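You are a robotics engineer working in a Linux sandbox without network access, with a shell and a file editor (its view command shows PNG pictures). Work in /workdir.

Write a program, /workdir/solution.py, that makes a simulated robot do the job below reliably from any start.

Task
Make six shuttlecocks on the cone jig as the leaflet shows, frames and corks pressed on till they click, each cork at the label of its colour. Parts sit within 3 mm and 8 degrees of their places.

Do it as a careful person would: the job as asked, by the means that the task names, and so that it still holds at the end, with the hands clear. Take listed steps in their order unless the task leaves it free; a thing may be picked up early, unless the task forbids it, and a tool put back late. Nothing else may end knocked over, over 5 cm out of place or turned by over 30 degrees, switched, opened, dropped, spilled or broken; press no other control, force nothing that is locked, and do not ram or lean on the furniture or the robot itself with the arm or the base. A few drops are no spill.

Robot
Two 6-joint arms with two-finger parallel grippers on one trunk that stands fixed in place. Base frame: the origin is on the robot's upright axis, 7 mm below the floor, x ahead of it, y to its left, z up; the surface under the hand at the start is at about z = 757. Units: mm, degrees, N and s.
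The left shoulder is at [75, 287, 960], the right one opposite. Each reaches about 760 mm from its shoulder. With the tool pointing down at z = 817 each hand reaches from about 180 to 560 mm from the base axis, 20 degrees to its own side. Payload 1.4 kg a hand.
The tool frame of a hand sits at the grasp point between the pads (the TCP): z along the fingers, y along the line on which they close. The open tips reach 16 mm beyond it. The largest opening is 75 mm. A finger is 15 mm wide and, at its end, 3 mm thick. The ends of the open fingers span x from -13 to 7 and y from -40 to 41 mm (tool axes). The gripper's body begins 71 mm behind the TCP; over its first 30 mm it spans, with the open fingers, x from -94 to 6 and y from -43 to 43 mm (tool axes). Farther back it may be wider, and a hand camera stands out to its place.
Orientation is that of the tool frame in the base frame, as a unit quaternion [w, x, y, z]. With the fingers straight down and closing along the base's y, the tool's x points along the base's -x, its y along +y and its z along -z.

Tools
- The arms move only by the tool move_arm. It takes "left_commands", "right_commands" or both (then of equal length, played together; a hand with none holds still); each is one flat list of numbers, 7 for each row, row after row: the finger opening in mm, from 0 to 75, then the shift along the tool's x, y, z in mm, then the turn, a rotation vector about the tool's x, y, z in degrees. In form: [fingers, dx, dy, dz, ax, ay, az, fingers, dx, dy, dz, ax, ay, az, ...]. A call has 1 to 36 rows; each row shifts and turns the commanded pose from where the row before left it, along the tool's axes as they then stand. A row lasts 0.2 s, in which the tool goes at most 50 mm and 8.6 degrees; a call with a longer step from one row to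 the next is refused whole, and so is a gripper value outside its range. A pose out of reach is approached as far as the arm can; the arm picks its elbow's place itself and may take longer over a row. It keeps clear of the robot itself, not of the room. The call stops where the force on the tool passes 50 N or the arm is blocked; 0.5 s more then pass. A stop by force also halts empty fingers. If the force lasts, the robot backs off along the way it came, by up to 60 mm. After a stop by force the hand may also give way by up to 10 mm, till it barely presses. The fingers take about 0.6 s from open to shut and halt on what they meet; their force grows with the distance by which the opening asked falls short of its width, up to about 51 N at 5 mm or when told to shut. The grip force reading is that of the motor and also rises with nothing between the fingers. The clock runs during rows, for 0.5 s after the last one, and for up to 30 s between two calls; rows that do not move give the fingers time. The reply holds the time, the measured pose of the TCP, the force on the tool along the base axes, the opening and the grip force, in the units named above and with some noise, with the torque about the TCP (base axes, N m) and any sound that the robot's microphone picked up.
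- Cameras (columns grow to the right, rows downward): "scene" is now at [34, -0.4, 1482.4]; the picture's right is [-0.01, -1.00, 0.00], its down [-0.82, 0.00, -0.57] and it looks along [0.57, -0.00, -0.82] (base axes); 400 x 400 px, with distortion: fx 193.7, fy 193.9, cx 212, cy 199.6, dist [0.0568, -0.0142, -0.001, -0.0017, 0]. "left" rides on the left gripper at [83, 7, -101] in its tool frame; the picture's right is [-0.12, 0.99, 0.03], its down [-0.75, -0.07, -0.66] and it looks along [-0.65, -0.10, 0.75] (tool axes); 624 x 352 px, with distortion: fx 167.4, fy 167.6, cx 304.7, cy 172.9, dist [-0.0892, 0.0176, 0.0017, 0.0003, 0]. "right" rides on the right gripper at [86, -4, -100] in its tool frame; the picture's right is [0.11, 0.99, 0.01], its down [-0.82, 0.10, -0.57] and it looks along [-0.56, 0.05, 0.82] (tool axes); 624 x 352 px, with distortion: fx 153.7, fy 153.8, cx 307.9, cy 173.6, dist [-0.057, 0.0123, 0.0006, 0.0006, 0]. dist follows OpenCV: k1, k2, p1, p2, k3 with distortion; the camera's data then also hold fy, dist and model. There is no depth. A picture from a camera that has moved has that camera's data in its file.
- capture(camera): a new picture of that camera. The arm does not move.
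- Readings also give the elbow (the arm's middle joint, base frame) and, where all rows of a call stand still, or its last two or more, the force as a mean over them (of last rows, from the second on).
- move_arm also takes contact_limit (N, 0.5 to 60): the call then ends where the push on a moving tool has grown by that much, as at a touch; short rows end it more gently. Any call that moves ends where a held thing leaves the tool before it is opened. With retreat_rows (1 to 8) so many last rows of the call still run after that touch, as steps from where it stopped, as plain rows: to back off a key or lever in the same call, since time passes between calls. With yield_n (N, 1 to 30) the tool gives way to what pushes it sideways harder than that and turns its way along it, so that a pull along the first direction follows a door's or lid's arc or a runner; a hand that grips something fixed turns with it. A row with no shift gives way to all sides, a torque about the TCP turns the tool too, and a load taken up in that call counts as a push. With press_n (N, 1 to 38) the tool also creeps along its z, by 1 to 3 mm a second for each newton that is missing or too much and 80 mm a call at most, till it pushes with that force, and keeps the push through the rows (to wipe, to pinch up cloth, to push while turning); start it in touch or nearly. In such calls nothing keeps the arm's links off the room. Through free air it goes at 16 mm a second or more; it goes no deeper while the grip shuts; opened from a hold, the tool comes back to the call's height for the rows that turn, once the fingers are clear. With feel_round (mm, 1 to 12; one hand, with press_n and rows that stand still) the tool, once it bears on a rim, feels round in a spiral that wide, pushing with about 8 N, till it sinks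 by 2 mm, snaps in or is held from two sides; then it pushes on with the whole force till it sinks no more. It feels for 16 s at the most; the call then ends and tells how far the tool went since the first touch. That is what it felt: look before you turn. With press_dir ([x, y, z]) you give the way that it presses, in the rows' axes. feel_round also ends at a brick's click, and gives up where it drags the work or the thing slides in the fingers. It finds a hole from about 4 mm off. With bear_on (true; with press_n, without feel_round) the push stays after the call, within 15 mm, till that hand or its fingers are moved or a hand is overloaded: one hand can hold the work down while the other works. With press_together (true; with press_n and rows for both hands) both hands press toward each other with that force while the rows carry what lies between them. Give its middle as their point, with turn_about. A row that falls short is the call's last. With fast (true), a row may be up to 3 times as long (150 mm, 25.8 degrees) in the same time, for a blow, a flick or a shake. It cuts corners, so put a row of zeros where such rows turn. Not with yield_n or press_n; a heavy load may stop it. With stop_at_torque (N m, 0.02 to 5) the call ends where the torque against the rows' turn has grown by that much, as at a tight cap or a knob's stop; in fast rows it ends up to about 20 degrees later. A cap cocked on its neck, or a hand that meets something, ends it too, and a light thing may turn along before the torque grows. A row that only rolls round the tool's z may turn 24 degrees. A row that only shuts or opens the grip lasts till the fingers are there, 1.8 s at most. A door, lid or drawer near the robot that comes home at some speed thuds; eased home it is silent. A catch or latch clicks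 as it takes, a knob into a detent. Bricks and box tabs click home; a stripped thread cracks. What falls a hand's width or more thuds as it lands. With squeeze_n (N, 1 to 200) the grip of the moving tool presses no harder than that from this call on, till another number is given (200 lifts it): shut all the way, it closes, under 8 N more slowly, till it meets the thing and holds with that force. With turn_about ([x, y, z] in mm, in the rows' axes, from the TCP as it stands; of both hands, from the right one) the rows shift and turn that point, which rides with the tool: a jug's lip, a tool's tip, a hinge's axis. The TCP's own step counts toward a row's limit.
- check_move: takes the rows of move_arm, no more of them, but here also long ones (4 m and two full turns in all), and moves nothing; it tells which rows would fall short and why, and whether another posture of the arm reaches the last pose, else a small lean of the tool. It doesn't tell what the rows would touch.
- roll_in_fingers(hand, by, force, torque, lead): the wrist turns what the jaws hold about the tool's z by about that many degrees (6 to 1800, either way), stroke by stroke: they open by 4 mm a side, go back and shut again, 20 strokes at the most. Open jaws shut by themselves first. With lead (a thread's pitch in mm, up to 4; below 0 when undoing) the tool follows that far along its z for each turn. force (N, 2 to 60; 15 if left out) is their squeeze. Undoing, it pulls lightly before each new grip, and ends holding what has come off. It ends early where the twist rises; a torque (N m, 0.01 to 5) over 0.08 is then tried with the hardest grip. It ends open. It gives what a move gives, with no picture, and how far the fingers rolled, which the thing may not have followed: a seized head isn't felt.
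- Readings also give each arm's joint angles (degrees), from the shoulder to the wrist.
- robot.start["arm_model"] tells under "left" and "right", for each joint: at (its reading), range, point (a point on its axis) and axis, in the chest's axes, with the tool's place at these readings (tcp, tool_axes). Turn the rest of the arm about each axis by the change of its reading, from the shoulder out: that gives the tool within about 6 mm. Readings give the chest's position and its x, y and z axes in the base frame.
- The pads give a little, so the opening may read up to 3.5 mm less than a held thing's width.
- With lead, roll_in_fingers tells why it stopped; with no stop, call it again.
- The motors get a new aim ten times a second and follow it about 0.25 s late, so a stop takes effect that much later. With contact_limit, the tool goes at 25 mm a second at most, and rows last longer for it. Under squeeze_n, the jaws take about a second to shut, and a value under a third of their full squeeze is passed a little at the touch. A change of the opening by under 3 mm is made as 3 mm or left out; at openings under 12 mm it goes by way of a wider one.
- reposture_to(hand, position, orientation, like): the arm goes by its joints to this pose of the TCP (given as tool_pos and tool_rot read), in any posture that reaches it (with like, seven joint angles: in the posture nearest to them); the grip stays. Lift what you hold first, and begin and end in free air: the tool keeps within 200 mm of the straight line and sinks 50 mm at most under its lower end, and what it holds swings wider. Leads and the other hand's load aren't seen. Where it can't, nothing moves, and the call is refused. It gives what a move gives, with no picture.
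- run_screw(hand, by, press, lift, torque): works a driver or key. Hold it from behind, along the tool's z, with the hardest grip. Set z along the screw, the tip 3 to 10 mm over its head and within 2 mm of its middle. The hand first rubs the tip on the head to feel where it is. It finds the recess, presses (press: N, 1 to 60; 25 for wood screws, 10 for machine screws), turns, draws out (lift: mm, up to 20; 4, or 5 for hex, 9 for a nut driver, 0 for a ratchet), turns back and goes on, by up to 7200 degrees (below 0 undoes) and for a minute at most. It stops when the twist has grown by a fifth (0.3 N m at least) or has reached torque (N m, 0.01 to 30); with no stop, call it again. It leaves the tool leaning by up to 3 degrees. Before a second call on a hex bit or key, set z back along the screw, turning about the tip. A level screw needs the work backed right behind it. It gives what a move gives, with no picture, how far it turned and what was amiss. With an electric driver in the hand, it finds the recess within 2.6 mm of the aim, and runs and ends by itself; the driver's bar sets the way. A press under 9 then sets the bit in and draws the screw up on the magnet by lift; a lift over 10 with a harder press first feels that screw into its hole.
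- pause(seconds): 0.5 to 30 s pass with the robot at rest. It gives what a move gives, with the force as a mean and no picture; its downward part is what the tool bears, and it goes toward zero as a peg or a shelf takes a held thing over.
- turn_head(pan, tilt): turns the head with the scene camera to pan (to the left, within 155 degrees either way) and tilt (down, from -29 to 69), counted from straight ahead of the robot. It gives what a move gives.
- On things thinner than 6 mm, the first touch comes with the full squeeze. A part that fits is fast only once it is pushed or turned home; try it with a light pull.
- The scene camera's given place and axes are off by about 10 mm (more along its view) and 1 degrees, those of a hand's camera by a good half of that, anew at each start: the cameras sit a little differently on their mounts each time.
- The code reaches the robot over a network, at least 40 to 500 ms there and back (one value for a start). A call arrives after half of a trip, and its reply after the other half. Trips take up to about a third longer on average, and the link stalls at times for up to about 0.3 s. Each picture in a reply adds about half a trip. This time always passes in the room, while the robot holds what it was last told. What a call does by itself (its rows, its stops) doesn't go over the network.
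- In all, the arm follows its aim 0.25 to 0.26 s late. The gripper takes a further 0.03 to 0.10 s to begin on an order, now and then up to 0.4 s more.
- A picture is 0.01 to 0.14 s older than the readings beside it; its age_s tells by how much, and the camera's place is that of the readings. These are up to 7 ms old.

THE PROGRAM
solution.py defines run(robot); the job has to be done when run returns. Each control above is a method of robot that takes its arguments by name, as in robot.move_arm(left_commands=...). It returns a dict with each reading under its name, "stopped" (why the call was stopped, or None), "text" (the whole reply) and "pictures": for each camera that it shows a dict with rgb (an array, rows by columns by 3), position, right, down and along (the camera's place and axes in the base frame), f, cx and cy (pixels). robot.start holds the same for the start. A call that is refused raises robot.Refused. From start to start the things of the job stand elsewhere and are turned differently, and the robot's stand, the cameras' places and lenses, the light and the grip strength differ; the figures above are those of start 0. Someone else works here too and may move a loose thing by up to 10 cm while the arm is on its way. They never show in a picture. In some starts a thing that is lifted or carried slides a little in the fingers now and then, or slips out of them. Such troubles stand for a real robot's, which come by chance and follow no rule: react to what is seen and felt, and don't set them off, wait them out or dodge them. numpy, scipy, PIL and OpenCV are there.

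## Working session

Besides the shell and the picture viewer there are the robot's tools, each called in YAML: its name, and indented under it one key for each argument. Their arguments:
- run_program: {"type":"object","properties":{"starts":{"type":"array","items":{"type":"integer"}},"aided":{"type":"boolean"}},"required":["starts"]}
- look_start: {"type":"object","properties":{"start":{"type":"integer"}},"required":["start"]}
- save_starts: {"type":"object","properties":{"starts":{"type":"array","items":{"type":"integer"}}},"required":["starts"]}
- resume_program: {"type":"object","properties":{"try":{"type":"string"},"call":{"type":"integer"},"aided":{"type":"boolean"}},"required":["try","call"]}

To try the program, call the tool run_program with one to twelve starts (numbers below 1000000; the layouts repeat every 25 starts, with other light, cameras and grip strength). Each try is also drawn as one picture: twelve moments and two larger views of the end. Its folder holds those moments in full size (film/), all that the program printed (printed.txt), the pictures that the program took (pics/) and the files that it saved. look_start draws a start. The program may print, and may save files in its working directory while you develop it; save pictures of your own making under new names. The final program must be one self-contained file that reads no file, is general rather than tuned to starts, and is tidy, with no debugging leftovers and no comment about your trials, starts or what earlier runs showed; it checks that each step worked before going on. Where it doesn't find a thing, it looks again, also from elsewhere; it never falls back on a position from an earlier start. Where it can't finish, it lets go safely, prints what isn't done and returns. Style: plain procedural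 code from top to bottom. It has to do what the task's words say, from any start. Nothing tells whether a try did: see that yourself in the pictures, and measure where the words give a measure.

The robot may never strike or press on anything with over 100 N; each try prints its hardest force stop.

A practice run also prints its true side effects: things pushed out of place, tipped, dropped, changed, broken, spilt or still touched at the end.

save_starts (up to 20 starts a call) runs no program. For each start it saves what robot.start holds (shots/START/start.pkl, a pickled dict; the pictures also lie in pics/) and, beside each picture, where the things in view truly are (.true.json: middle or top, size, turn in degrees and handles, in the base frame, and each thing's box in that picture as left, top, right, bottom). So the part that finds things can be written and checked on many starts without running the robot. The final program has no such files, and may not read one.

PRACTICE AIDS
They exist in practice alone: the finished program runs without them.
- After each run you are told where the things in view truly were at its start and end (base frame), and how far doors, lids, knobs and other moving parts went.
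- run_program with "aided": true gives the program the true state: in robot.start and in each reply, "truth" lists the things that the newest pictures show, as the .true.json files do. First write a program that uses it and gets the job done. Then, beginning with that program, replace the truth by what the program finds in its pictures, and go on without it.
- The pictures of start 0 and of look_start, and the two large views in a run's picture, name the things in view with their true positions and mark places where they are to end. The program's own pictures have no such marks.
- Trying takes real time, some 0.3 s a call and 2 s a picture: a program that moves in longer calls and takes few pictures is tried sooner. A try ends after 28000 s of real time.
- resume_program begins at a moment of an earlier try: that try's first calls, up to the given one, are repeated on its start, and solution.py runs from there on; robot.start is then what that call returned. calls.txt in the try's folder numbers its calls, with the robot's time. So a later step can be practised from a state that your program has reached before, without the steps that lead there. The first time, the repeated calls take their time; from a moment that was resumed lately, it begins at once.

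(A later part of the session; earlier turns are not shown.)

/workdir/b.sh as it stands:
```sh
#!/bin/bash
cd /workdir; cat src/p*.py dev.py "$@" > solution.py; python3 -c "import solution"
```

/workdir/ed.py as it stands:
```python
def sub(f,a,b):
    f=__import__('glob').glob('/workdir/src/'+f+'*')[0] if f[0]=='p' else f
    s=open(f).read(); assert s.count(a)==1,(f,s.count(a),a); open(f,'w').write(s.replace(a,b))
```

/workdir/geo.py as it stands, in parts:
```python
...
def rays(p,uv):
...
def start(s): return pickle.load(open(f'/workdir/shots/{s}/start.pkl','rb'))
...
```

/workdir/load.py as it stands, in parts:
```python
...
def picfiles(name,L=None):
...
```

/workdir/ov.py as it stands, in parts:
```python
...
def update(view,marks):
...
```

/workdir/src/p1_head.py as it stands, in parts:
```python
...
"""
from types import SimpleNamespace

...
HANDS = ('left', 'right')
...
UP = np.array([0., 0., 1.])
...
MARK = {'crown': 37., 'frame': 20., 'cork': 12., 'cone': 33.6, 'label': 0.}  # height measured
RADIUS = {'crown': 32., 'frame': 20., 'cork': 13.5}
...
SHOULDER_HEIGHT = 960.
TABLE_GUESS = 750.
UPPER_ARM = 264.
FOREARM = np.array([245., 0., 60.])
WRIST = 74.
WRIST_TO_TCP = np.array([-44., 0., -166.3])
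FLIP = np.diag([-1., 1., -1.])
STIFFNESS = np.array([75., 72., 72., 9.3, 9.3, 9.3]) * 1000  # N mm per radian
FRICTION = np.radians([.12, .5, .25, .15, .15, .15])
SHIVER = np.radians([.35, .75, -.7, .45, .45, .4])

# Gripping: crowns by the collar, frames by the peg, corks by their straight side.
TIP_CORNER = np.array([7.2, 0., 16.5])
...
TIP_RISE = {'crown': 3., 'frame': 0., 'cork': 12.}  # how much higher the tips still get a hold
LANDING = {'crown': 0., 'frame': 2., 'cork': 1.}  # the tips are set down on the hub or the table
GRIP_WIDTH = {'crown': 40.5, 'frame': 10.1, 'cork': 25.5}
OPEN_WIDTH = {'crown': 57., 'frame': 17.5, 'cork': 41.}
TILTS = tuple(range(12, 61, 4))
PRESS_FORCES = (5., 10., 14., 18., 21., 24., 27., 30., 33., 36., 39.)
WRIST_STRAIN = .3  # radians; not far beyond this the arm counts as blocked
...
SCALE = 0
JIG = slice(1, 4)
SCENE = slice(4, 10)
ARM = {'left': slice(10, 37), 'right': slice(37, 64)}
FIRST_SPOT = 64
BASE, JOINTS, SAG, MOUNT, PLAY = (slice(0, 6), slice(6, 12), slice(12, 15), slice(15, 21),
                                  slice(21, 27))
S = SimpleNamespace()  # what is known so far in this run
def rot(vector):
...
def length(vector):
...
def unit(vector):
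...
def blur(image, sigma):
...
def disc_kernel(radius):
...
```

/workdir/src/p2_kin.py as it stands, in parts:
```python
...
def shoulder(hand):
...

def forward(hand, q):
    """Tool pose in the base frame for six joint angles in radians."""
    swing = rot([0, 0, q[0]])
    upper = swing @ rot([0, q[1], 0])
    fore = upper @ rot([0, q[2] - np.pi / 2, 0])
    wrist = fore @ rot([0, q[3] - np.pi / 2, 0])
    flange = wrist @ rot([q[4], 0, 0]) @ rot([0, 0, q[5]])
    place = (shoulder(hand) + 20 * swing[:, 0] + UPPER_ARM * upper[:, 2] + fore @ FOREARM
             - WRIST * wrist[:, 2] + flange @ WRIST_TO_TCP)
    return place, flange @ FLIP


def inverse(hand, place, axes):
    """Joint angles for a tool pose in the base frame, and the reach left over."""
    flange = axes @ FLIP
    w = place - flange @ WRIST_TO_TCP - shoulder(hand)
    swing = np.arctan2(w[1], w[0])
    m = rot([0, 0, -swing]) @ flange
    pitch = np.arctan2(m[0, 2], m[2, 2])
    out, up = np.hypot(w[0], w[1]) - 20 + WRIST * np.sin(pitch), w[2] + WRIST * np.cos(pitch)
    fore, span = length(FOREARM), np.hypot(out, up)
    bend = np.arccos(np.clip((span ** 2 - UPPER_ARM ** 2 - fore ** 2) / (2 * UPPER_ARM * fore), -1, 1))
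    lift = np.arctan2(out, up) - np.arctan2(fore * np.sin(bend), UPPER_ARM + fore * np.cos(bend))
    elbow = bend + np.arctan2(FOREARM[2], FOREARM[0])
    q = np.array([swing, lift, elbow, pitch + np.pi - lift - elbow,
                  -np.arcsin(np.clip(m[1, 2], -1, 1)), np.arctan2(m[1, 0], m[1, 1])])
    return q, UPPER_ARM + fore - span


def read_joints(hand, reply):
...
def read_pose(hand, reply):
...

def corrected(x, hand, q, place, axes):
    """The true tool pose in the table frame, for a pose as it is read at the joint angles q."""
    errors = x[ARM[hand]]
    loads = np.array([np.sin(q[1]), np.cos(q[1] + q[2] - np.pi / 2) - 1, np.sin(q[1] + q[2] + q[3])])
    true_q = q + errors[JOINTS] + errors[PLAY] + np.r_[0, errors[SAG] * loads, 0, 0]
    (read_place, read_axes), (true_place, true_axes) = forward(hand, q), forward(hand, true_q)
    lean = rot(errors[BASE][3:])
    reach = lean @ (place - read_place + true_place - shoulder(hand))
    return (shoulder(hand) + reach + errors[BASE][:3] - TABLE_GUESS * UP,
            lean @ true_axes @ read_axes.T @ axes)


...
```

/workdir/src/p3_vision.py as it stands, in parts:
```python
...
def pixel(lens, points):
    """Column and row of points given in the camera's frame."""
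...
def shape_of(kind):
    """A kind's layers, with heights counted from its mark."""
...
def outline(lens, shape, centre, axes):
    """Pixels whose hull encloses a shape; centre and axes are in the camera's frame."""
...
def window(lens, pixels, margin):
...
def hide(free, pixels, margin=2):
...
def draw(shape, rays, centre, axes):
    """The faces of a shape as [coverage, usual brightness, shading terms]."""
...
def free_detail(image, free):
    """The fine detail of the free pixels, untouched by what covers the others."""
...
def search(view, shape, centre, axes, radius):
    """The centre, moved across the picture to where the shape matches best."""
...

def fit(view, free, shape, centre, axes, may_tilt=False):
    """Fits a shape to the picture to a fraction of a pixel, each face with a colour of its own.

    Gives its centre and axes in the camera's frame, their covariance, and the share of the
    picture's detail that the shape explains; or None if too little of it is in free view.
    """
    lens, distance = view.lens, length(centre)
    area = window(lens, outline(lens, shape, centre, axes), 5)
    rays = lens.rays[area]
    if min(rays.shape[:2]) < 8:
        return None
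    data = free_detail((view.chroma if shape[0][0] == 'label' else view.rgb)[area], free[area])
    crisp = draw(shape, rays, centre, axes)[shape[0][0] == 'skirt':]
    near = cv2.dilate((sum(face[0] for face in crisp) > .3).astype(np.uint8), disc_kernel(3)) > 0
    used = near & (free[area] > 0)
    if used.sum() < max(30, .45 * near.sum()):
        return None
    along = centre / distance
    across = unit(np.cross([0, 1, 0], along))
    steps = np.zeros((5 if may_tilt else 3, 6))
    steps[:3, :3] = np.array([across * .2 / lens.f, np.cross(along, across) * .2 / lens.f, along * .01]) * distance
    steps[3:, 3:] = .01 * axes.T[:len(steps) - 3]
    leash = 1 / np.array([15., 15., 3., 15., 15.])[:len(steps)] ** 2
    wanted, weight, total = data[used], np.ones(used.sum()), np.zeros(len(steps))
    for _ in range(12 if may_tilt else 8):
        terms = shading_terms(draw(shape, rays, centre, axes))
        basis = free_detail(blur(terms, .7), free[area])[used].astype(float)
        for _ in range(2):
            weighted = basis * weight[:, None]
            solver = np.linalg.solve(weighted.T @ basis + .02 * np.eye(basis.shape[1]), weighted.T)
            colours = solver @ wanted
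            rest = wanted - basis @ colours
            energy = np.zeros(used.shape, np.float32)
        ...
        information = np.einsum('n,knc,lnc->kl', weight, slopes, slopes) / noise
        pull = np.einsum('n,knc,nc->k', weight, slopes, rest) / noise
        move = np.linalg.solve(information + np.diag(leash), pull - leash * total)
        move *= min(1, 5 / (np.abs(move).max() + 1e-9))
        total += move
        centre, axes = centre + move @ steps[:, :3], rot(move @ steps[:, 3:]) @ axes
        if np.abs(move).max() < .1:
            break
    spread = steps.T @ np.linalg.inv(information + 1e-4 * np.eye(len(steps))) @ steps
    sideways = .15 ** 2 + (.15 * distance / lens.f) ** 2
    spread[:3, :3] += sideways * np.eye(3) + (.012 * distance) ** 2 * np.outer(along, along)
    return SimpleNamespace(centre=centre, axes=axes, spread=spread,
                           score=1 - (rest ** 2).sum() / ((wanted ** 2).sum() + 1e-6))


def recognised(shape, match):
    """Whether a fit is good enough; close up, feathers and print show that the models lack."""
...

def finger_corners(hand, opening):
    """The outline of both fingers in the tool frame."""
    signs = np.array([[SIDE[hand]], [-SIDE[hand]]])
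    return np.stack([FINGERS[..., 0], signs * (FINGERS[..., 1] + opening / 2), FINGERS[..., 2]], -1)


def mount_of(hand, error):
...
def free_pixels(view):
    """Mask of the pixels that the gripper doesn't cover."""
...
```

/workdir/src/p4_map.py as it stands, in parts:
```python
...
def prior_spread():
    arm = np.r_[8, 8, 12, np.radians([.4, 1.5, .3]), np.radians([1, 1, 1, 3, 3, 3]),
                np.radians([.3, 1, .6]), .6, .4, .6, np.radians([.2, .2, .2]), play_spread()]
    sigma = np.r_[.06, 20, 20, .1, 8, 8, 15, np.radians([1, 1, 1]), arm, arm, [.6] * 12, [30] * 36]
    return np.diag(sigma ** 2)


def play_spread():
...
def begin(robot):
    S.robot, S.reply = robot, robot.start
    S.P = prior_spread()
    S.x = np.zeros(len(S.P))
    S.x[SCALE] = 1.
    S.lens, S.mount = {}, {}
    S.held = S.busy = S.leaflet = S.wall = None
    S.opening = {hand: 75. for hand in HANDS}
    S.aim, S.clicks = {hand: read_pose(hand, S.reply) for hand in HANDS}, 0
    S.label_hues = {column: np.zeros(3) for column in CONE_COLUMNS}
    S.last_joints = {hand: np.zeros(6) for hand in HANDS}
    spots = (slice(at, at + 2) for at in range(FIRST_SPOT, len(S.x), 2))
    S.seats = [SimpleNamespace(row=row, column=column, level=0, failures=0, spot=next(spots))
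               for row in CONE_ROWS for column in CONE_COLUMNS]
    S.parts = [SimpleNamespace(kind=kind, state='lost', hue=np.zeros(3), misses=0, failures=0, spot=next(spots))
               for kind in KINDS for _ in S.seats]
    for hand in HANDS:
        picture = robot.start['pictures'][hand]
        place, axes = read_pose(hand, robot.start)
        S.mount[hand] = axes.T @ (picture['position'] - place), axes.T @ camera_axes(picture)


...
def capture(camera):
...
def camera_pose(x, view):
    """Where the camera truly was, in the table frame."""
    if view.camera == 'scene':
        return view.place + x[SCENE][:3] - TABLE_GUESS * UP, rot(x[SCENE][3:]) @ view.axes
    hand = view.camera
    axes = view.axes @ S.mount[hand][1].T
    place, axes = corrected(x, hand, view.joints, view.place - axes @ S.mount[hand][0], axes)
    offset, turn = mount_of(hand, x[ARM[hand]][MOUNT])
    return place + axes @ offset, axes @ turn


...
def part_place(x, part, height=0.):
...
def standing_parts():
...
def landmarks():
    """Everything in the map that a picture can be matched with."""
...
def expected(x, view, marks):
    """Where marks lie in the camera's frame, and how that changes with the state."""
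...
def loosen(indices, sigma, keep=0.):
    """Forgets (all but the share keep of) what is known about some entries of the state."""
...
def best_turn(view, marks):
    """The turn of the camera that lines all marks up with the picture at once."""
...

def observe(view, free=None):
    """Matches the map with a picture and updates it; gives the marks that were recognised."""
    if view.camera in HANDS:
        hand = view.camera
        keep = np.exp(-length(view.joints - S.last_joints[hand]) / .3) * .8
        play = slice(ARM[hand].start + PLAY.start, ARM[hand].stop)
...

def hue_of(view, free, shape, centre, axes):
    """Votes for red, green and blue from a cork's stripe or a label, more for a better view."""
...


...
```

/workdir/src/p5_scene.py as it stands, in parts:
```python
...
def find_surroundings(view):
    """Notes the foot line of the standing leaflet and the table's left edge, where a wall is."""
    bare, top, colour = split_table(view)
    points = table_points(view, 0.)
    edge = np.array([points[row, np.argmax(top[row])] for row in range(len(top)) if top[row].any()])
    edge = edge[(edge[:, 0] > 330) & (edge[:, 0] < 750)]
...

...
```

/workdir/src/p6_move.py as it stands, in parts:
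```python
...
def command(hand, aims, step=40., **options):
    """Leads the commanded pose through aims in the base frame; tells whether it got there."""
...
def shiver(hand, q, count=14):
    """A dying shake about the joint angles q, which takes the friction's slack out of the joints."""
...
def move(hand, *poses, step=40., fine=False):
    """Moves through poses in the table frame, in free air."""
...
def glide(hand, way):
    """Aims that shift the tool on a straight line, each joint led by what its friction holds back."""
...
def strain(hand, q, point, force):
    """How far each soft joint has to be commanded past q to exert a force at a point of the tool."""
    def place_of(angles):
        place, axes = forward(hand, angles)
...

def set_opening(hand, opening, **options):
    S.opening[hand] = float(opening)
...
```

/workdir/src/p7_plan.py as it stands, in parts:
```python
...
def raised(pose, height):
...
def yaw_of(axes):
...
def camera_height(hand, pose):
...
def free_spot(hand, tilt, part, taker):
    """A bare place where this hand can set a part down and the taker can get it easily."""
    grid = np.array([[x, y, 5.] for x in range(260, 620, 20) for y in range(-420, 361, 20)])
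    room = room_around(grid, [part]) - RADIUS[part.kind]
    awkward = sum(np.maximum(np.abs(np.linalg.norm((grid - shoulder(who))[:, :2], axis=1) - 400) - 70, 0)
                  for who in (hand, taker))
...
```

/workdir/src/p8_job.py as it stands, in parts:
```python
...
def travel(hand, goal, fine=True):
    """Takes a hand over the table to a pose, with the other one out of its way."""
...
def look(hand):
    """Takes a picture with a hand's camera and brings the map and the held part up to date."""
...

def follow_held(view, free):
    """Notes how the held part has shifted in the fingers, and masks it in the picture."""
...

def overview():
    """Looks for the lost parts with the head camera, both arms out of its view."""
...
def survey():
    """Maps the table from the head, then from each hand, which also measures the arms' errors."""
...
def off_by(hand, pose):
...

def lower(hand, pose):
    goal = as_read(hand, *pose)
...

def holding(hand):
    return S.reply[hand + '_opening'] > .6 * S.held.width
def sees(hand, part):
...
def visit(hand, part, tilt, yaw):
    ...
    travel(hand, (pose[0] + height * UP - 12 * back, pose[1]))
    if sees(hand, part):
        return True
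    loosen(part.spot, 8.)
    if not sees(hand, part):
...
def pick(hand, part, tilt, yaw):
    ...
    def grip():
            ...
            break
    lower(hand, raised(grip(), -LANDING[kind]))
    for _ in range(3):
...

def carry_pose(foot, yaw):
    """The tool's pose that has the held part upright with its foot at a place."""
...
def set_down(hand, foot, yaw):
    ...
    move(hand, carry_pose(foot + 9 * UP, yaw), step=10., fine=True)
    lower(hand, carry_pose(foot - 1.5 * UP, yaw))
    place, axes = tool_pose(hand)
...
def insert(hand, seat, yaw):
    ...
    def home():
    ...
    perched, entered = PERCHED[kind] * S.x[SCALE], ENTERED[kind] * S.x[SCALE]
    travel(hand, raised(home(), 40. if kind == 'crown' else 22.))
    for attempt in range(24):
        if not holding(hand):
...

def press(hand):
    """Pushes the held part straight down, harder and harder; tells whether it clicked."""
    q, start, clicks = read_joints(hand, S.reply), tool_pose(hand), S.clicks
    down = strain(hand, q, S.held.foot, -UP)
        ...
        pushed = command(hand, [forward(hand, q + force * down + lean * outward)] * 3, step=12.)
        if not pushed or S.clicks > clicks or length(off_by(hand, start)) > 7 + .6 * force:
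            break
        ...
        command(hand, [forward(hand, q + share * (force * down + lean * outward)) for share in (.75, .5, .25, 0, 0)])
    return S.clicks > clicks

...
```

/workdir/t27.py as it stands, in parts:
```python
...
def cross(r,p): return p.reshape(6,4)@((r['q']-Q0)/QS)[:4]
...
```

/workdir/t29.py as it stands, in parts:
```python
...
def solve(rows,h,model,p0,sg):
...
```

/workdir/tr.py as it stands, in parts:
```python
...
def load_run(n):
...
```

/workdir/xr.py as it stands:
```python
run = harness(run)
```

```bash
cd /workdir && cp -r src old/src016 && python3 - <<'EOF'
from ed import sub
import re
def cut(f,a,b,new):
    import glob; f=glob.glob('/workdir/src/'+f+'*')[0]; s=open(f).read(); i=s.index(a); j=s.index(b,i) if b else len(s); open(f,'w').write(s[:i]+new+s[j:])
open('ed.py','a').write('''def cut(f,a,b,new):
    import glob; f=glob.glob('/workdir/src/'+f+'*')[0]; s=open(f).read(); i=s.index(a); j=s.index(b,i) if b else len(s); open(f,'w').write(s[:i]+new+s[j:])
''')
# ---- head
sub('p1',"FRICTION = np.radians","TRIM_LIMIT = .15  # radians; the most by which a joint makes up for an error of the arm's base\nFRICTION = np.radians")
sub('p1',"""JIG = slice(1, 4)
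SCENE = slice(4, 10)
ARM = {'left': slice(10, 37), 'right': slice(37, 64)}
FIRST_SPOT = 64""","""TABLE = 1
JIG = slice(2, 5)
SCENE = slice(5, 11)
ARM = {'left': slice(11, 38), 'right': slice(38, 65)}
FIRST_SPOT = 65""")
sub('p1',"TABLE_GUESS = 750.\n","")
sub('p1',"LANDING = {'crown': 0., 'frame': 2., 'cork': 1.}  # the tips are set down on the hub or the table\n","")
sub('p1',"# Gripping: crowns by the collar, frames by the peg, corks by their straight side.","# Gripping: crowns by the collar, frames by the peg with the tips on the hub, and corks by their\n# straight side with the tips on the table.")
# ---- kinematics
cut('p2','def forward(','def inverse(','''def chain(hand, q):
    """For six joint angles in radians: the joints' pivots and axes, and the tool's pose."""
    swing = rot([0, 0, q[0]])
    upper = swing @ rot([0, q[1], 0])
    fore = upper @ rot([0, q[2] - np.pi / 2, 0])
    wrist = fore @ rot([0, q[3] - np.pi / 2, 0])
    flange = wrist @ rot([q[4], 0, 0]) @ rot([0, 0, q[5]])
    pivots = np.cumsum([shoulder(hand), 20 * swing[:, 0], UPPER_ARM * upper[:, 2], fore @ FOREARM,
                        -WRIST * wrist[:, 2], np.zeros(3)], 0)
    hinges = np.array([UP, swing[:, 1], swing[:, 1], swing[:, 1], wrist[:, 0], flange[:, 2]])
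    return pivots, hinges, pivots[-1] + flange @ WRIST_TO_TCP, flange @ FLIP


def forward(hand, q):
    return chain(hand, q)[2:]


def jacobian(hand, q, point):
    """How a point that rides on the tool shifts, and how the tool turns, with each joint."""
    pivots, hinges = chain(hand, q)[:2]
    return np.hstack([np.cross(hinges, point - pivots), hinges]).T


''')
cut('p2','def corrected(',None,'''def joint_errors(x, hand, q):
    """By how much the true joint angles differ from the readings q."""
    errors = x[ARM[hand]]
    loads = np.array([np.sin(q[1]), np.cos(q[1] + q[2] - np.pi / 2) - 1, np.sin(q[1] + q[2] + q[3])])
    trim = np.linalg.lstsq(jacobian(hand, q, shoulder(hand)), errors[BASE], rcond=None)[0]
    trim *= TRIM_LIMIT / max(TRIM_LIMIT, np.abs(trim).max())
    return errors[JOINTS] + errors[PLAY] + np.r_[0, errors[SAG] * loads, 0, 0] + trim


def corrected(x, hand, q, place, axes):
    """The true tool pose in the table frame, for a pose as it is read at the joint angles q."""
    read_place, read_axes = forward(hand, q)
    true_place, true_axes = forward(hand, q + joint_errors(x, hand, q))
    return place - read_place + true_place - x[TABLE] * UP, true_axes @ read_axes.T @ axes


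def joints_for(hand, place, axes):
    """The joint readings at which the tool truly has a pose, and the reach left over."""
    true_q, spare = inverse(hand, place + S.x[TABLE] * UP, axes)
    q = true_q.copy()
    for _ in range(5):
        q[2] = max(q[2], STRAIGHT_ELBOW + .05)
        q = true_q - joint_errors(S.x, hand, q)
    return q, spare


def as_read(hand, place, axes):
    """What the readings will say when the tool truly has this pose in the table frame."""
    return forward(hand, joints_for(hand, place, axes)[0])


def tool_pose(hand):
    return corrected(S.x, hand, read_joints(hand, S.reply), *read_pose(hand, S.reply))


def spare_reach(hand, place, axes):
    """How much farther the arm could stretch at this pose; below zero if it can't get there."""
    q, spare = joints_for(hand, place, axes)
    if np.any(np.abs(np.degrees(q)) > [140, 113, 168, 84, 80, 110]):
        return -100.
    return min(spare, 64 * max(q[2] - STRAIGHT_ELBOW, 0) ** 2)


''')
sub('p2',"elbow = bend + np.arctan2(FOREARM[2], FOREARM[0])","elbow = bend + STRAIGHT_ELBOW")
sub('p1',"WRIST = 74.","STRAIGHT_ELBOW = np.arctan2(FOREARM[2], FOREARM[0])\nWRIST = 74.")
# ---- vision
sub('p3',"def fit(view, free, shape, centre, axes, may_tilt=False):","def fit(view, free, shape, centre, axes, freedoms=3):")
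sub('p3',"""    Gives its centre""","""    The freedoms are, in this order: two across the picture, the distance, and two of tilt.
    Gives its centre""")
sub('p3',"""    steps = np.zeros((5 if may_tilt else 3, 6))
""","""    steps = np.zeros((5, 6))
""")
sub('p3',"""    steps[3:, 3:] = .01 * axes.T[:len(steps) - 3]
    leash = 1 / np.array([15., 15., 3., 15., 15.])[:len(steps)] ** 2""","""    steps[3:, 3:] = .01 * axes.T[:2]
    steps, leash = steps[:freedoms], 1 / np.array([15., 15., 3., 15., 15.])[:freedoms] ** 2""")
sub('p3',"range(12 if may_tilt else 8)","range(2 + 2 * freedoms)")
sub('p3',"(.012 * distance) ** 2","(.008 * distance / max(score, .2)) ** 2")
sub('p3',"""    return SimpleNamespace(centre=centre, axes=axes, spread=spread,
                           score=1 - (rest ** 2).sum() / ((wanted ** 2).sum() + 1e-6))""","""    return SimpleNamespace(centre=centre, axes=axes, spread=spread, score=score)""")
sub('p3',"    spread = steps.T @","    score = 1 - (rest ** 2).sum() / ((wanted ** 2).sum() + 1e-6)\n    spread = steps.T @")
sub('p3',"def finger_corners(",'''def pattern_of(rgb, mask):
    return unit(np.tanh(10 * free_detail(np.log(np.maximum(blur(rgb, .6), 0) + 12), mask)).ravel())


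def take_imprint(view, shape, centre, axes):
    """How a part in the fingers looks, and the points in the camera's frame that its pixels show."""
    area = window(view.lens, outline(view.lens, shape, centre, axes), 2)
    faces = draw([layer for layer in shape if layer[0] != 'ribs'], view.lens.rays[area], centre, axes)
    mask = (sum(face[0] for face in faces) > .3).astype(np.uint8)
    mask = cv2.dilate(mask, disc_kernel(int(shape[0][0] == 'ring'))) * free_pixels(view)[area]
    return SimpleNamespace(points=view.lens.rays[area] * (length(centre) - 8), mask=mask,
                           pattern=pattern_of(view.rgb[area], mask))


def likeness_to(imprint, view, shift):
    """How well a picture shows the part of an imprint, shifted in the camera's frame."""
    pixels = pixel(view.lens, imprint.points + shift).astype(np.float32)
    return imprint.pattern @ pattern_of(cv2.remap(view.rgb, pixels, None, cv2.INTER_CUBIC), imprint.mask)


def finger_corners(''')
# ---- map
cut('p4','    arm = np.r_[8, 8','    return np.diag(sigma','''    arm = np.r_[14, 7, 6, np.radians([.4, 1.2, 1.]), np.radians([1, .8, .8, 3.5, 3, 3]),
                np.radians([.25, .3, .3]), .5, .35, .4, np.radians([.2, .2, .2]), play_spread()]
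    sigma = np.r_[.06, 12, 20, 20, .1, 8, 8, 15, np.radians([1, 1, 1]), arm, arm, [.6] * 12, [30] * 36]
''')
sub('p4',"    S.x[SCALE] = 1.\n","    S.x[[SCALE, TABLE]] = 1., 750.\n")
sub('p4',"S.held = S.busy = S.leaflet = S.wall = None","S.held = S.busy = S.leaflet = S.wall = S.table_edge = None")
sub('p4',"        picture = robot.start['pictures'][hand]\n","        S.x[ARM[hand]][SAG] = np.radians([.4, .2, .4])\n        picture = robot.start['pictures'][hand]\n")
sub('p4',"x[SCENE][:3] - TABLE_GUESS * UP","x[SCENE][:3] - x[TABLE] * UP")
cut('p4','def observe(','def hue_of(','''def match_marks(view, free):
    """Fits the marks that are in clear view, the nearest first; gives those that were tried."""
    marks, free = landmarks(), free.copy()
    axes = camera_pose(S.x, view)[1].T @ rot([0, 0, S.x[JIG][2]])
    for mark, centre, slope in zip(marks, *expected(S.x, view, marks)):
        across = np.cross(unit(centre), slope.T).T
        mark.centre, mark.axes, mark.fit = centre, axes, None
        mark.doubt = np.sqrt(np.trace(across @ S.P @ across.T)) * view.lens.f / length(centre)
        mark.clear = (length(centre) < (480 if view.camera in HANDS else 1500) and unit(centre) @ axes[:, 2] < -.17
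                      and np.all(np.abs(pixel(view.lens, centre) - view.lens.size / 2) < view.lens.size / 2 - 8))
    marks = sorted((mark for mark in marks if mark.centre[2] > .2 * length(mark.centre)),
                   key=lambda mark: length(mark.centre))
    clear = [mark for mark in marks if mark.clear]
    adrift = len(clear) >= 4 and min(mark.doubt for mark in clear) > 4 and view.camera in HANDS
    turn = best_turn(view, clear) if adrift else np.eye(3)
    for mark in marks:
        centre, mark.axes = turn @ mark.centre, turn @ mark.axes
        if mark.clear:
            radius = 8 if adrift else int(np.clip(3 * mark.doubt + 1, 3, min(24, 22 * view.lens.f / length(centre))))
            mark.fit = fit(view, free, mark.shape, search(view, mark.shape, centre, mark.axes, radius), mark.axes)
            if mark.fit and length(pixel(view.lens, mark.fit.centre) - pixel(view.lens, centre)) > 2:
                mark.fit = max(mark.fit, fit(view, free, mark.shape, centre, mark.axes) or mark.fit,
                               key=lambda match: match.score)
        mark.found = recognised(mark.shape, mark.fit)
        if mark.found:
            centre = mark.fit.centre
            if mark.part and mark.part.kind == 'cork' or mark.shape[0][0] == 'label':
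                mark.hue = hue_of(view, free, mark.shape, centre, mark.axes)
        if mark.shape[0][0] != 'label':
            hide(free, outline(view.lens, mark.shape, centre, mark.axes), 1)
    return [mark for mark in marks if mark.fit]


def observe(view, free=None):
    """Matches the map with a picture and updates it; gives the marks that were recognised."""
    free = free_pixels(view) if free is None else free
    if view.camera in HANDS:
        hand = view.camera
        keep = np.exp(-length(view.joints - S.last_joints[hand]) / .3) * .8
        play = slice(ARM[hand].start + PLAY.start, ARM[hand].stop)
        S.x[play] *= keep
        loosen(play, play_spread(), keep)
        S.last_joints[hand] = view.joints
    marks = match_marks(view, free)
    if view.camera in HANDS and len(marks) > 2 and np.mean([mark.found for mark in marks]) < .5:
        loosen(play, 8 * play_spread())
        marks = match_marks(view, free)
    agreed = update(view, [mark for mark in marks if mark.found])
    for mark in marks:
        if mark.part and length(mark.centre) < 350:
            mark.part.misses += 1
    for mark in agreed:
        if mark.part:
            mark.part.misses = 0
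            mark.part.hue = mark.part.hue + getattr(mark, 'hue', 0)
        elif not mark.seat:
            S.label_hues[mark.column] += mark.hue
    for part, other in combinations(standing_parts(), 2):
        if part.kind == other.kind and length(S.x[part.spot] - S.x[other.spot]) < RADIUS[part.kind]:
            other.state = 'lost'
    return agreed


''')
sub('p1',"from types import","from itertools import combinations\nfrom types import")
sub('p5','''"""Notes the foot line of the standing leaflet and the table's left edge, where a wall is."""''','''"""Notes the table's edge, the wall along its left side, and the standing leaflet's foot line."""''')
sub('p5',"    edge = np.array([points[row,","    S.table_edge = cv2.convexHull(points[top].astype(np.float32))\n    edge = np.array([points[row,")
sub('p7',"""    grid = np.array([[x, y, 5.] for x in range(260, 620, 20) for y in range(-420, 361, 20)])
""","""    grid = np.array([[x, y, 5.] for x in range(260, 620, 20) for y in range(-420, 361, 20)
                     if cv2.pointPolygonTest(S.table_edge, (x, y), True) > RADIUS[part.kind] + 35])
""")
cut('p6','    def place_of(angles)','def set_opening','''    place, axes = forward(hand, q)
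    return force @ jacobian(hand, q, place + axes @ point)[:3] / STIFFNESS


def touch_down(hand, pose, point):
    """Lowers the tool toward a pose till a point of it rests lightly on what is there."""
    q = joints_for(hand, *pose)[0]
    command(hand, glide(hand, forward(hand, q)[0] - S.aim[hand][0]) + shiver(hand, q + strain(hand, q, point, -1.1 * UP), 10))


''')
# ---- job
cut('p8','def follow_held(','def overview(','''def held_in_camera(hand):
    """The held part's shape, and its centre and axes in the frame of the hand's camera."""
    held, (place, axes) = S.held, mount_of(hand, S.x[ARM[hand]][MOUNT])
    mark = held.foot + MARK[held.part.kind] * S.x[SCALE] * held.axes[:, 2]
    return shape_of(held.part.kind), (mark - place) @ axes, axes.T @ held.axes


def follow_held(view, free):
    """Notes how far the held part has slid along the fingers, and masks it in the picture."""
    held, outward = S.held, mount_of(view.camera, S.x[ARM[view.camera]][MOUNT])[1][2]
    slide = max(np.arange(-3, 10, .25), key=lambda slide: (
        likeness_to(held.imprint, view, (held.slid + slide) * outward) - max(.02 * slide, -.08 * slide)))
    if abs(slide) > .6:
        say('SLID', slide)
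        held.slid += slide
        held.foot[2] += slide
    hide(free, outline(view.lens, *held_in_camera(view.camera)))


def measure_held(hand):
    """Corrects the place of a part that has just been gripped, and notes how it looks there."""
    view, held = capture(hand), S.held
    shape, centre, axes = held_in_camera(hand)
    match = fit(view, free_pixels(view), shape, centre, axes, 2)
    if match and match.score > .15 and length(match.centre - centre) < 3:
        spread = axes @ np.diag([1., .5, .3]) ** 2 @ axes.T
        noise = .2 ** 2 * np.eye(3) + np.outer(centre, centre)
        change = spread @ np.linalg.solve(spread + noise, match.centre - centre)
        held.foot += mount_of(hand, S.x[ARM[hand]][MOUNT])[1] @ change
        say('  held', match.score, change @ axes)
    else:
        say('HELD UNFIT', match and match.score, match and (match.centre - centre) @ axes)
    held.imprint = take_imprint(view, *held_in_camera(hand))


''')
cut('p8','def lower(','def holding(','')
sub('p8',"""    if sees(hand, part):
        return True
""","""    S.P[part.spot, part.spot] += 4 * np.eye(2)
    if sees(hand, part):
        return True
""")
cut('p8',"    lower(hand, raised(grip(), -LANDING[kind]))",'def carry_pose(','''    rests = kind != 'crown' and camera_height(hand, grip()) > 1
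    if rests:
        touch_down(hand, raised(grip(), -1.), TIP_CORNER)
    else:
        command(hand, glide(hand, as_read(hand, *grip())[0] - S.aim[hand][0]) + [as_read(hand, *grip())])
        for _ in range(3):
            if abs(off_by(hand, grip())[2]) > 1.5:
                move(hand, grip(), fine=True)
    off, (place, axes) = off_by(hand, grip()), tool_pose(hand)
    say('pick', kind, hand, tilt, part_place(S.x, part)[:2], 'off', off)
    if off[2] < 3:
        set_opening(hand, 0.)
    width = S.reply[hand + '_opening']
    if abs(width - GRIP_WIDTH[kind] * scale) > 2.5:
        say('BAD WIDTH', width)
        set_opening(hand, OPEN_WIDTH[kind] * scale)
        move(hand, raised(grip(), 35.), step=10.)
        loosen(part.spot, 5.)
        part.failures += 1
        return False
    foot = (part_place(S.x, part) - place + rests * off[2] * UP) @ axes * [1, 0, 1]
    part.state = 'held'
    S.held = SimpleNamespace(part=part, width=width, foot=foot, slid=0.,
                             axes=axes.T @ rot([0, 0, np.radians(yaw_of(axes))]))
    measure_held(hand)
    move(hand, raised((place, axes), 25.), step=10.)
    return True


''')
sub('p8',"    lower(hand, carry_pose(foot - 1.5 * UP, yaw))","    touch_down(hand, carry_pose(foot - UP, yaw), S.held.foot)")
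cut('p8',"    for attempt in range(24):",'def press(','''    for ahead, left in PECKS:
        if not holding(hand):
            return False
        look(hand)
        aside = rot([0, 0, np.radians(yaw)]) @ [ahead, left, 0]
        for _ in range(3):
            move(hand, (home()[0] + aside + (perched + 4.5) * UP, home()[1]), step=8., fine=True)
            look(hand)
            if length((off_by(hand, home()) - aside)[:2]) < .9:
                break
        a = off_by(hand, home())
        touch_down(hand, (home()[0] + aside + (perched - 2) * UP, home()[1]), S.held.foot)
        say('  peck', PECKS.index((ahead, left)), a @ rot([0, 0, np.radians(yaw)]), off_by(hand, home()) @ rot([0, 0, np.radians(yaw)]))
        if holding(hand) and (S.clicks or off_by(hand, home())[2] < (perched + entered) / 2):
            return True
    return False


''')
sub('p8',"    travel(hand, raised(home(), 40. if kind == 'crown' else 22.))\n","    travel(hand, raised(home(), 44. if kind == 'crown' else 24.))\n    S.clicks = 0\n")
sub('p1',"PRESS_FORCES =","PECKS = ((0, 0), (0, 0), (1.4, 0), (-1.4, 0), (.7, 1.2), (-.7, -1.2), (-.7, 1.2), (.7, -1.2), (2.8, 0), (-2.8, 0),\n         (2.1, 1.2), (-2.1, -1.2), (-2.1, 1.2), (2.1, -1.2))\nPRESS_FORCES =")
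sub('p8',"    q, start, clicks = read_joints(hand, S.reply), tool_pose(hand), S.clicks","    q, start = read_joints(hand, S.reply), tool_pose(hand)")
s=open('src/p8_job.py').read().replace('return S.clicks > clicks','return S.clicks > 0').replace('S.clicks > clicks','S.clicks > 0'); open('src/p8_job.py','w').write(s)
EOF
grep -n "TABLE_GUESS\|LANDING\|may_tilt" src/*; ./b.sh xr.py
cat > t33.py <<'EOF'
# re-filter a recorded aided run with the present code; error of the predicted and updated TCP against the true camera poses
import os; os.environ['OMP_NUM_THREADS']=os.environ['OPENBLAS_NUM_THREADS']='1'
exec(open('/workdir/tr.py').read().split("if __name__")[0]); cv2.setNumThreads(1); np.set_printoptions(precision=2)
say=lambda *a:None
for n in sys.argv[1:]:
    L,SN=load_run(n); P=picfiles(n,L); D=pickle.load(open(f'ds/{n}.pkl','rb')); T={r['i']:r for r in D['rows'] if len(r['fits'])>=4}; todo=sorted(P)
    def nxt(camera):
        global cur; cur=i=todo.pop(0); d=dict(L[i][2]); assert L[i][1]['camera']==camera
        S.reply=next(L[j][2] for j in range(i,-1,-1) if L[j][0]!='capture'); d['pictures']={camera:dict(d['pictures'][camera],rgb=cv2.imread(P[i])[...,::-1])}; return d
    rb=SimpleNamespace(start=L[0][2],capture=nxt,turn_head=lambda **k:S.reply); move=lambda *a,**k:True; park=lambda h:None
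    begin(rb); survey(); E=[]; miss=0
    while todo:
        i=todo[0]; h=L[i][1]['camera']; old=pickle.loads(SN[i])
        for s,o in zip(S.seats,old['seats']): s.level=o.level
        if h=='scene': overview(); continue
        if old['held']:
            p=min([p for p in S.parts if p.kind==old['held'].part.kind],key=lambda p:length(S.x[p.spot]-old['x'][old['held'].part.spot])); p.state='fitted'
            if i not in T: todo.pop(0); continue
        elif len(todo)>1 and pickle.loads(SN[todo[1]])['held']: todo.pop(0); continue
        v=capture(h); free=free_pixels(v); S.held=old['held']
        if S.held: hide(free,outline(v.lens,*held_in_camera(h)))
        def err():
            r=T[i]; pl,ax=mount_of(h,S.x[ARM[h]][MOUNT]); t=r['eye']-r['ax']@ax.T@pl; t=rot([0,0,S.x[JIG][2]-D['jig'][2]])@(t-np.r_[D['jig'][:2],0])*S.x[0]/D['sc']+np.r_[S.x[JIG][:2],0]
            return length(tool_pose(h)[0]-t)
        a=err() if i in T else 0; observe(v,free); S.held=None
        if i in T: E.append((a,err(),i))
    E=np.array(E); print(n,'before',np.percentile(E[:,0],[50,90,100]),'after',np.percentile(E[:,1],[50,90,100]),int(E[E[:,1].argmax(),2]),'scale %.3f %.3f table %.1f %.1f'%(S.x[0],D['sc'],S.x[1],D['z0']),flush=True)
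EOF
(python3 t33.py 016_start{0,1,2,3} & python3 t33.py 016_start{4,5,7,8}; wait)
```

```text
016_start4 before [0.9  1.66 4.71] after [0.65 1.22 3.23] 321 scale 0.942 0.941 table 750.0 749.9
016_start0 before [1.   1.89 5.32] after [0.72 1.57 2.48] 502 scale 0.993 0.998 table 750.0 756.8
016_start5 before [0.96 2.08 8.67] after [0.68 1.3  3.19] 838 scale 0.931 0.933 table 750.0 741.5
016_start1 before [0.96 1.74 3.74] after [0.72 1.27 3.79] 724 scale 1.042 1.044 table 750.0 758.0
016_start7 before [1.07 2.79 5.32] after [0.77 1.49 4.34] 328 scale 0.955 0.955 table 750.0 746.9
016_start2 before [1.05 2.12 4.98] after [0.78 1.38 2.62] 296 scale 1.053 1.057 table 750.0 748.8
016_start8 before [ 1.11  2.61 13.42] after [0.78 1.53 4.39] 99 scale 1.059 1.061 table 750.0 756.3
016_start3 before [0.87 1.35 3.51] after [0.66 1.14 3.63] 411 scale 0.950 0.951 table 750.0 752.9
```

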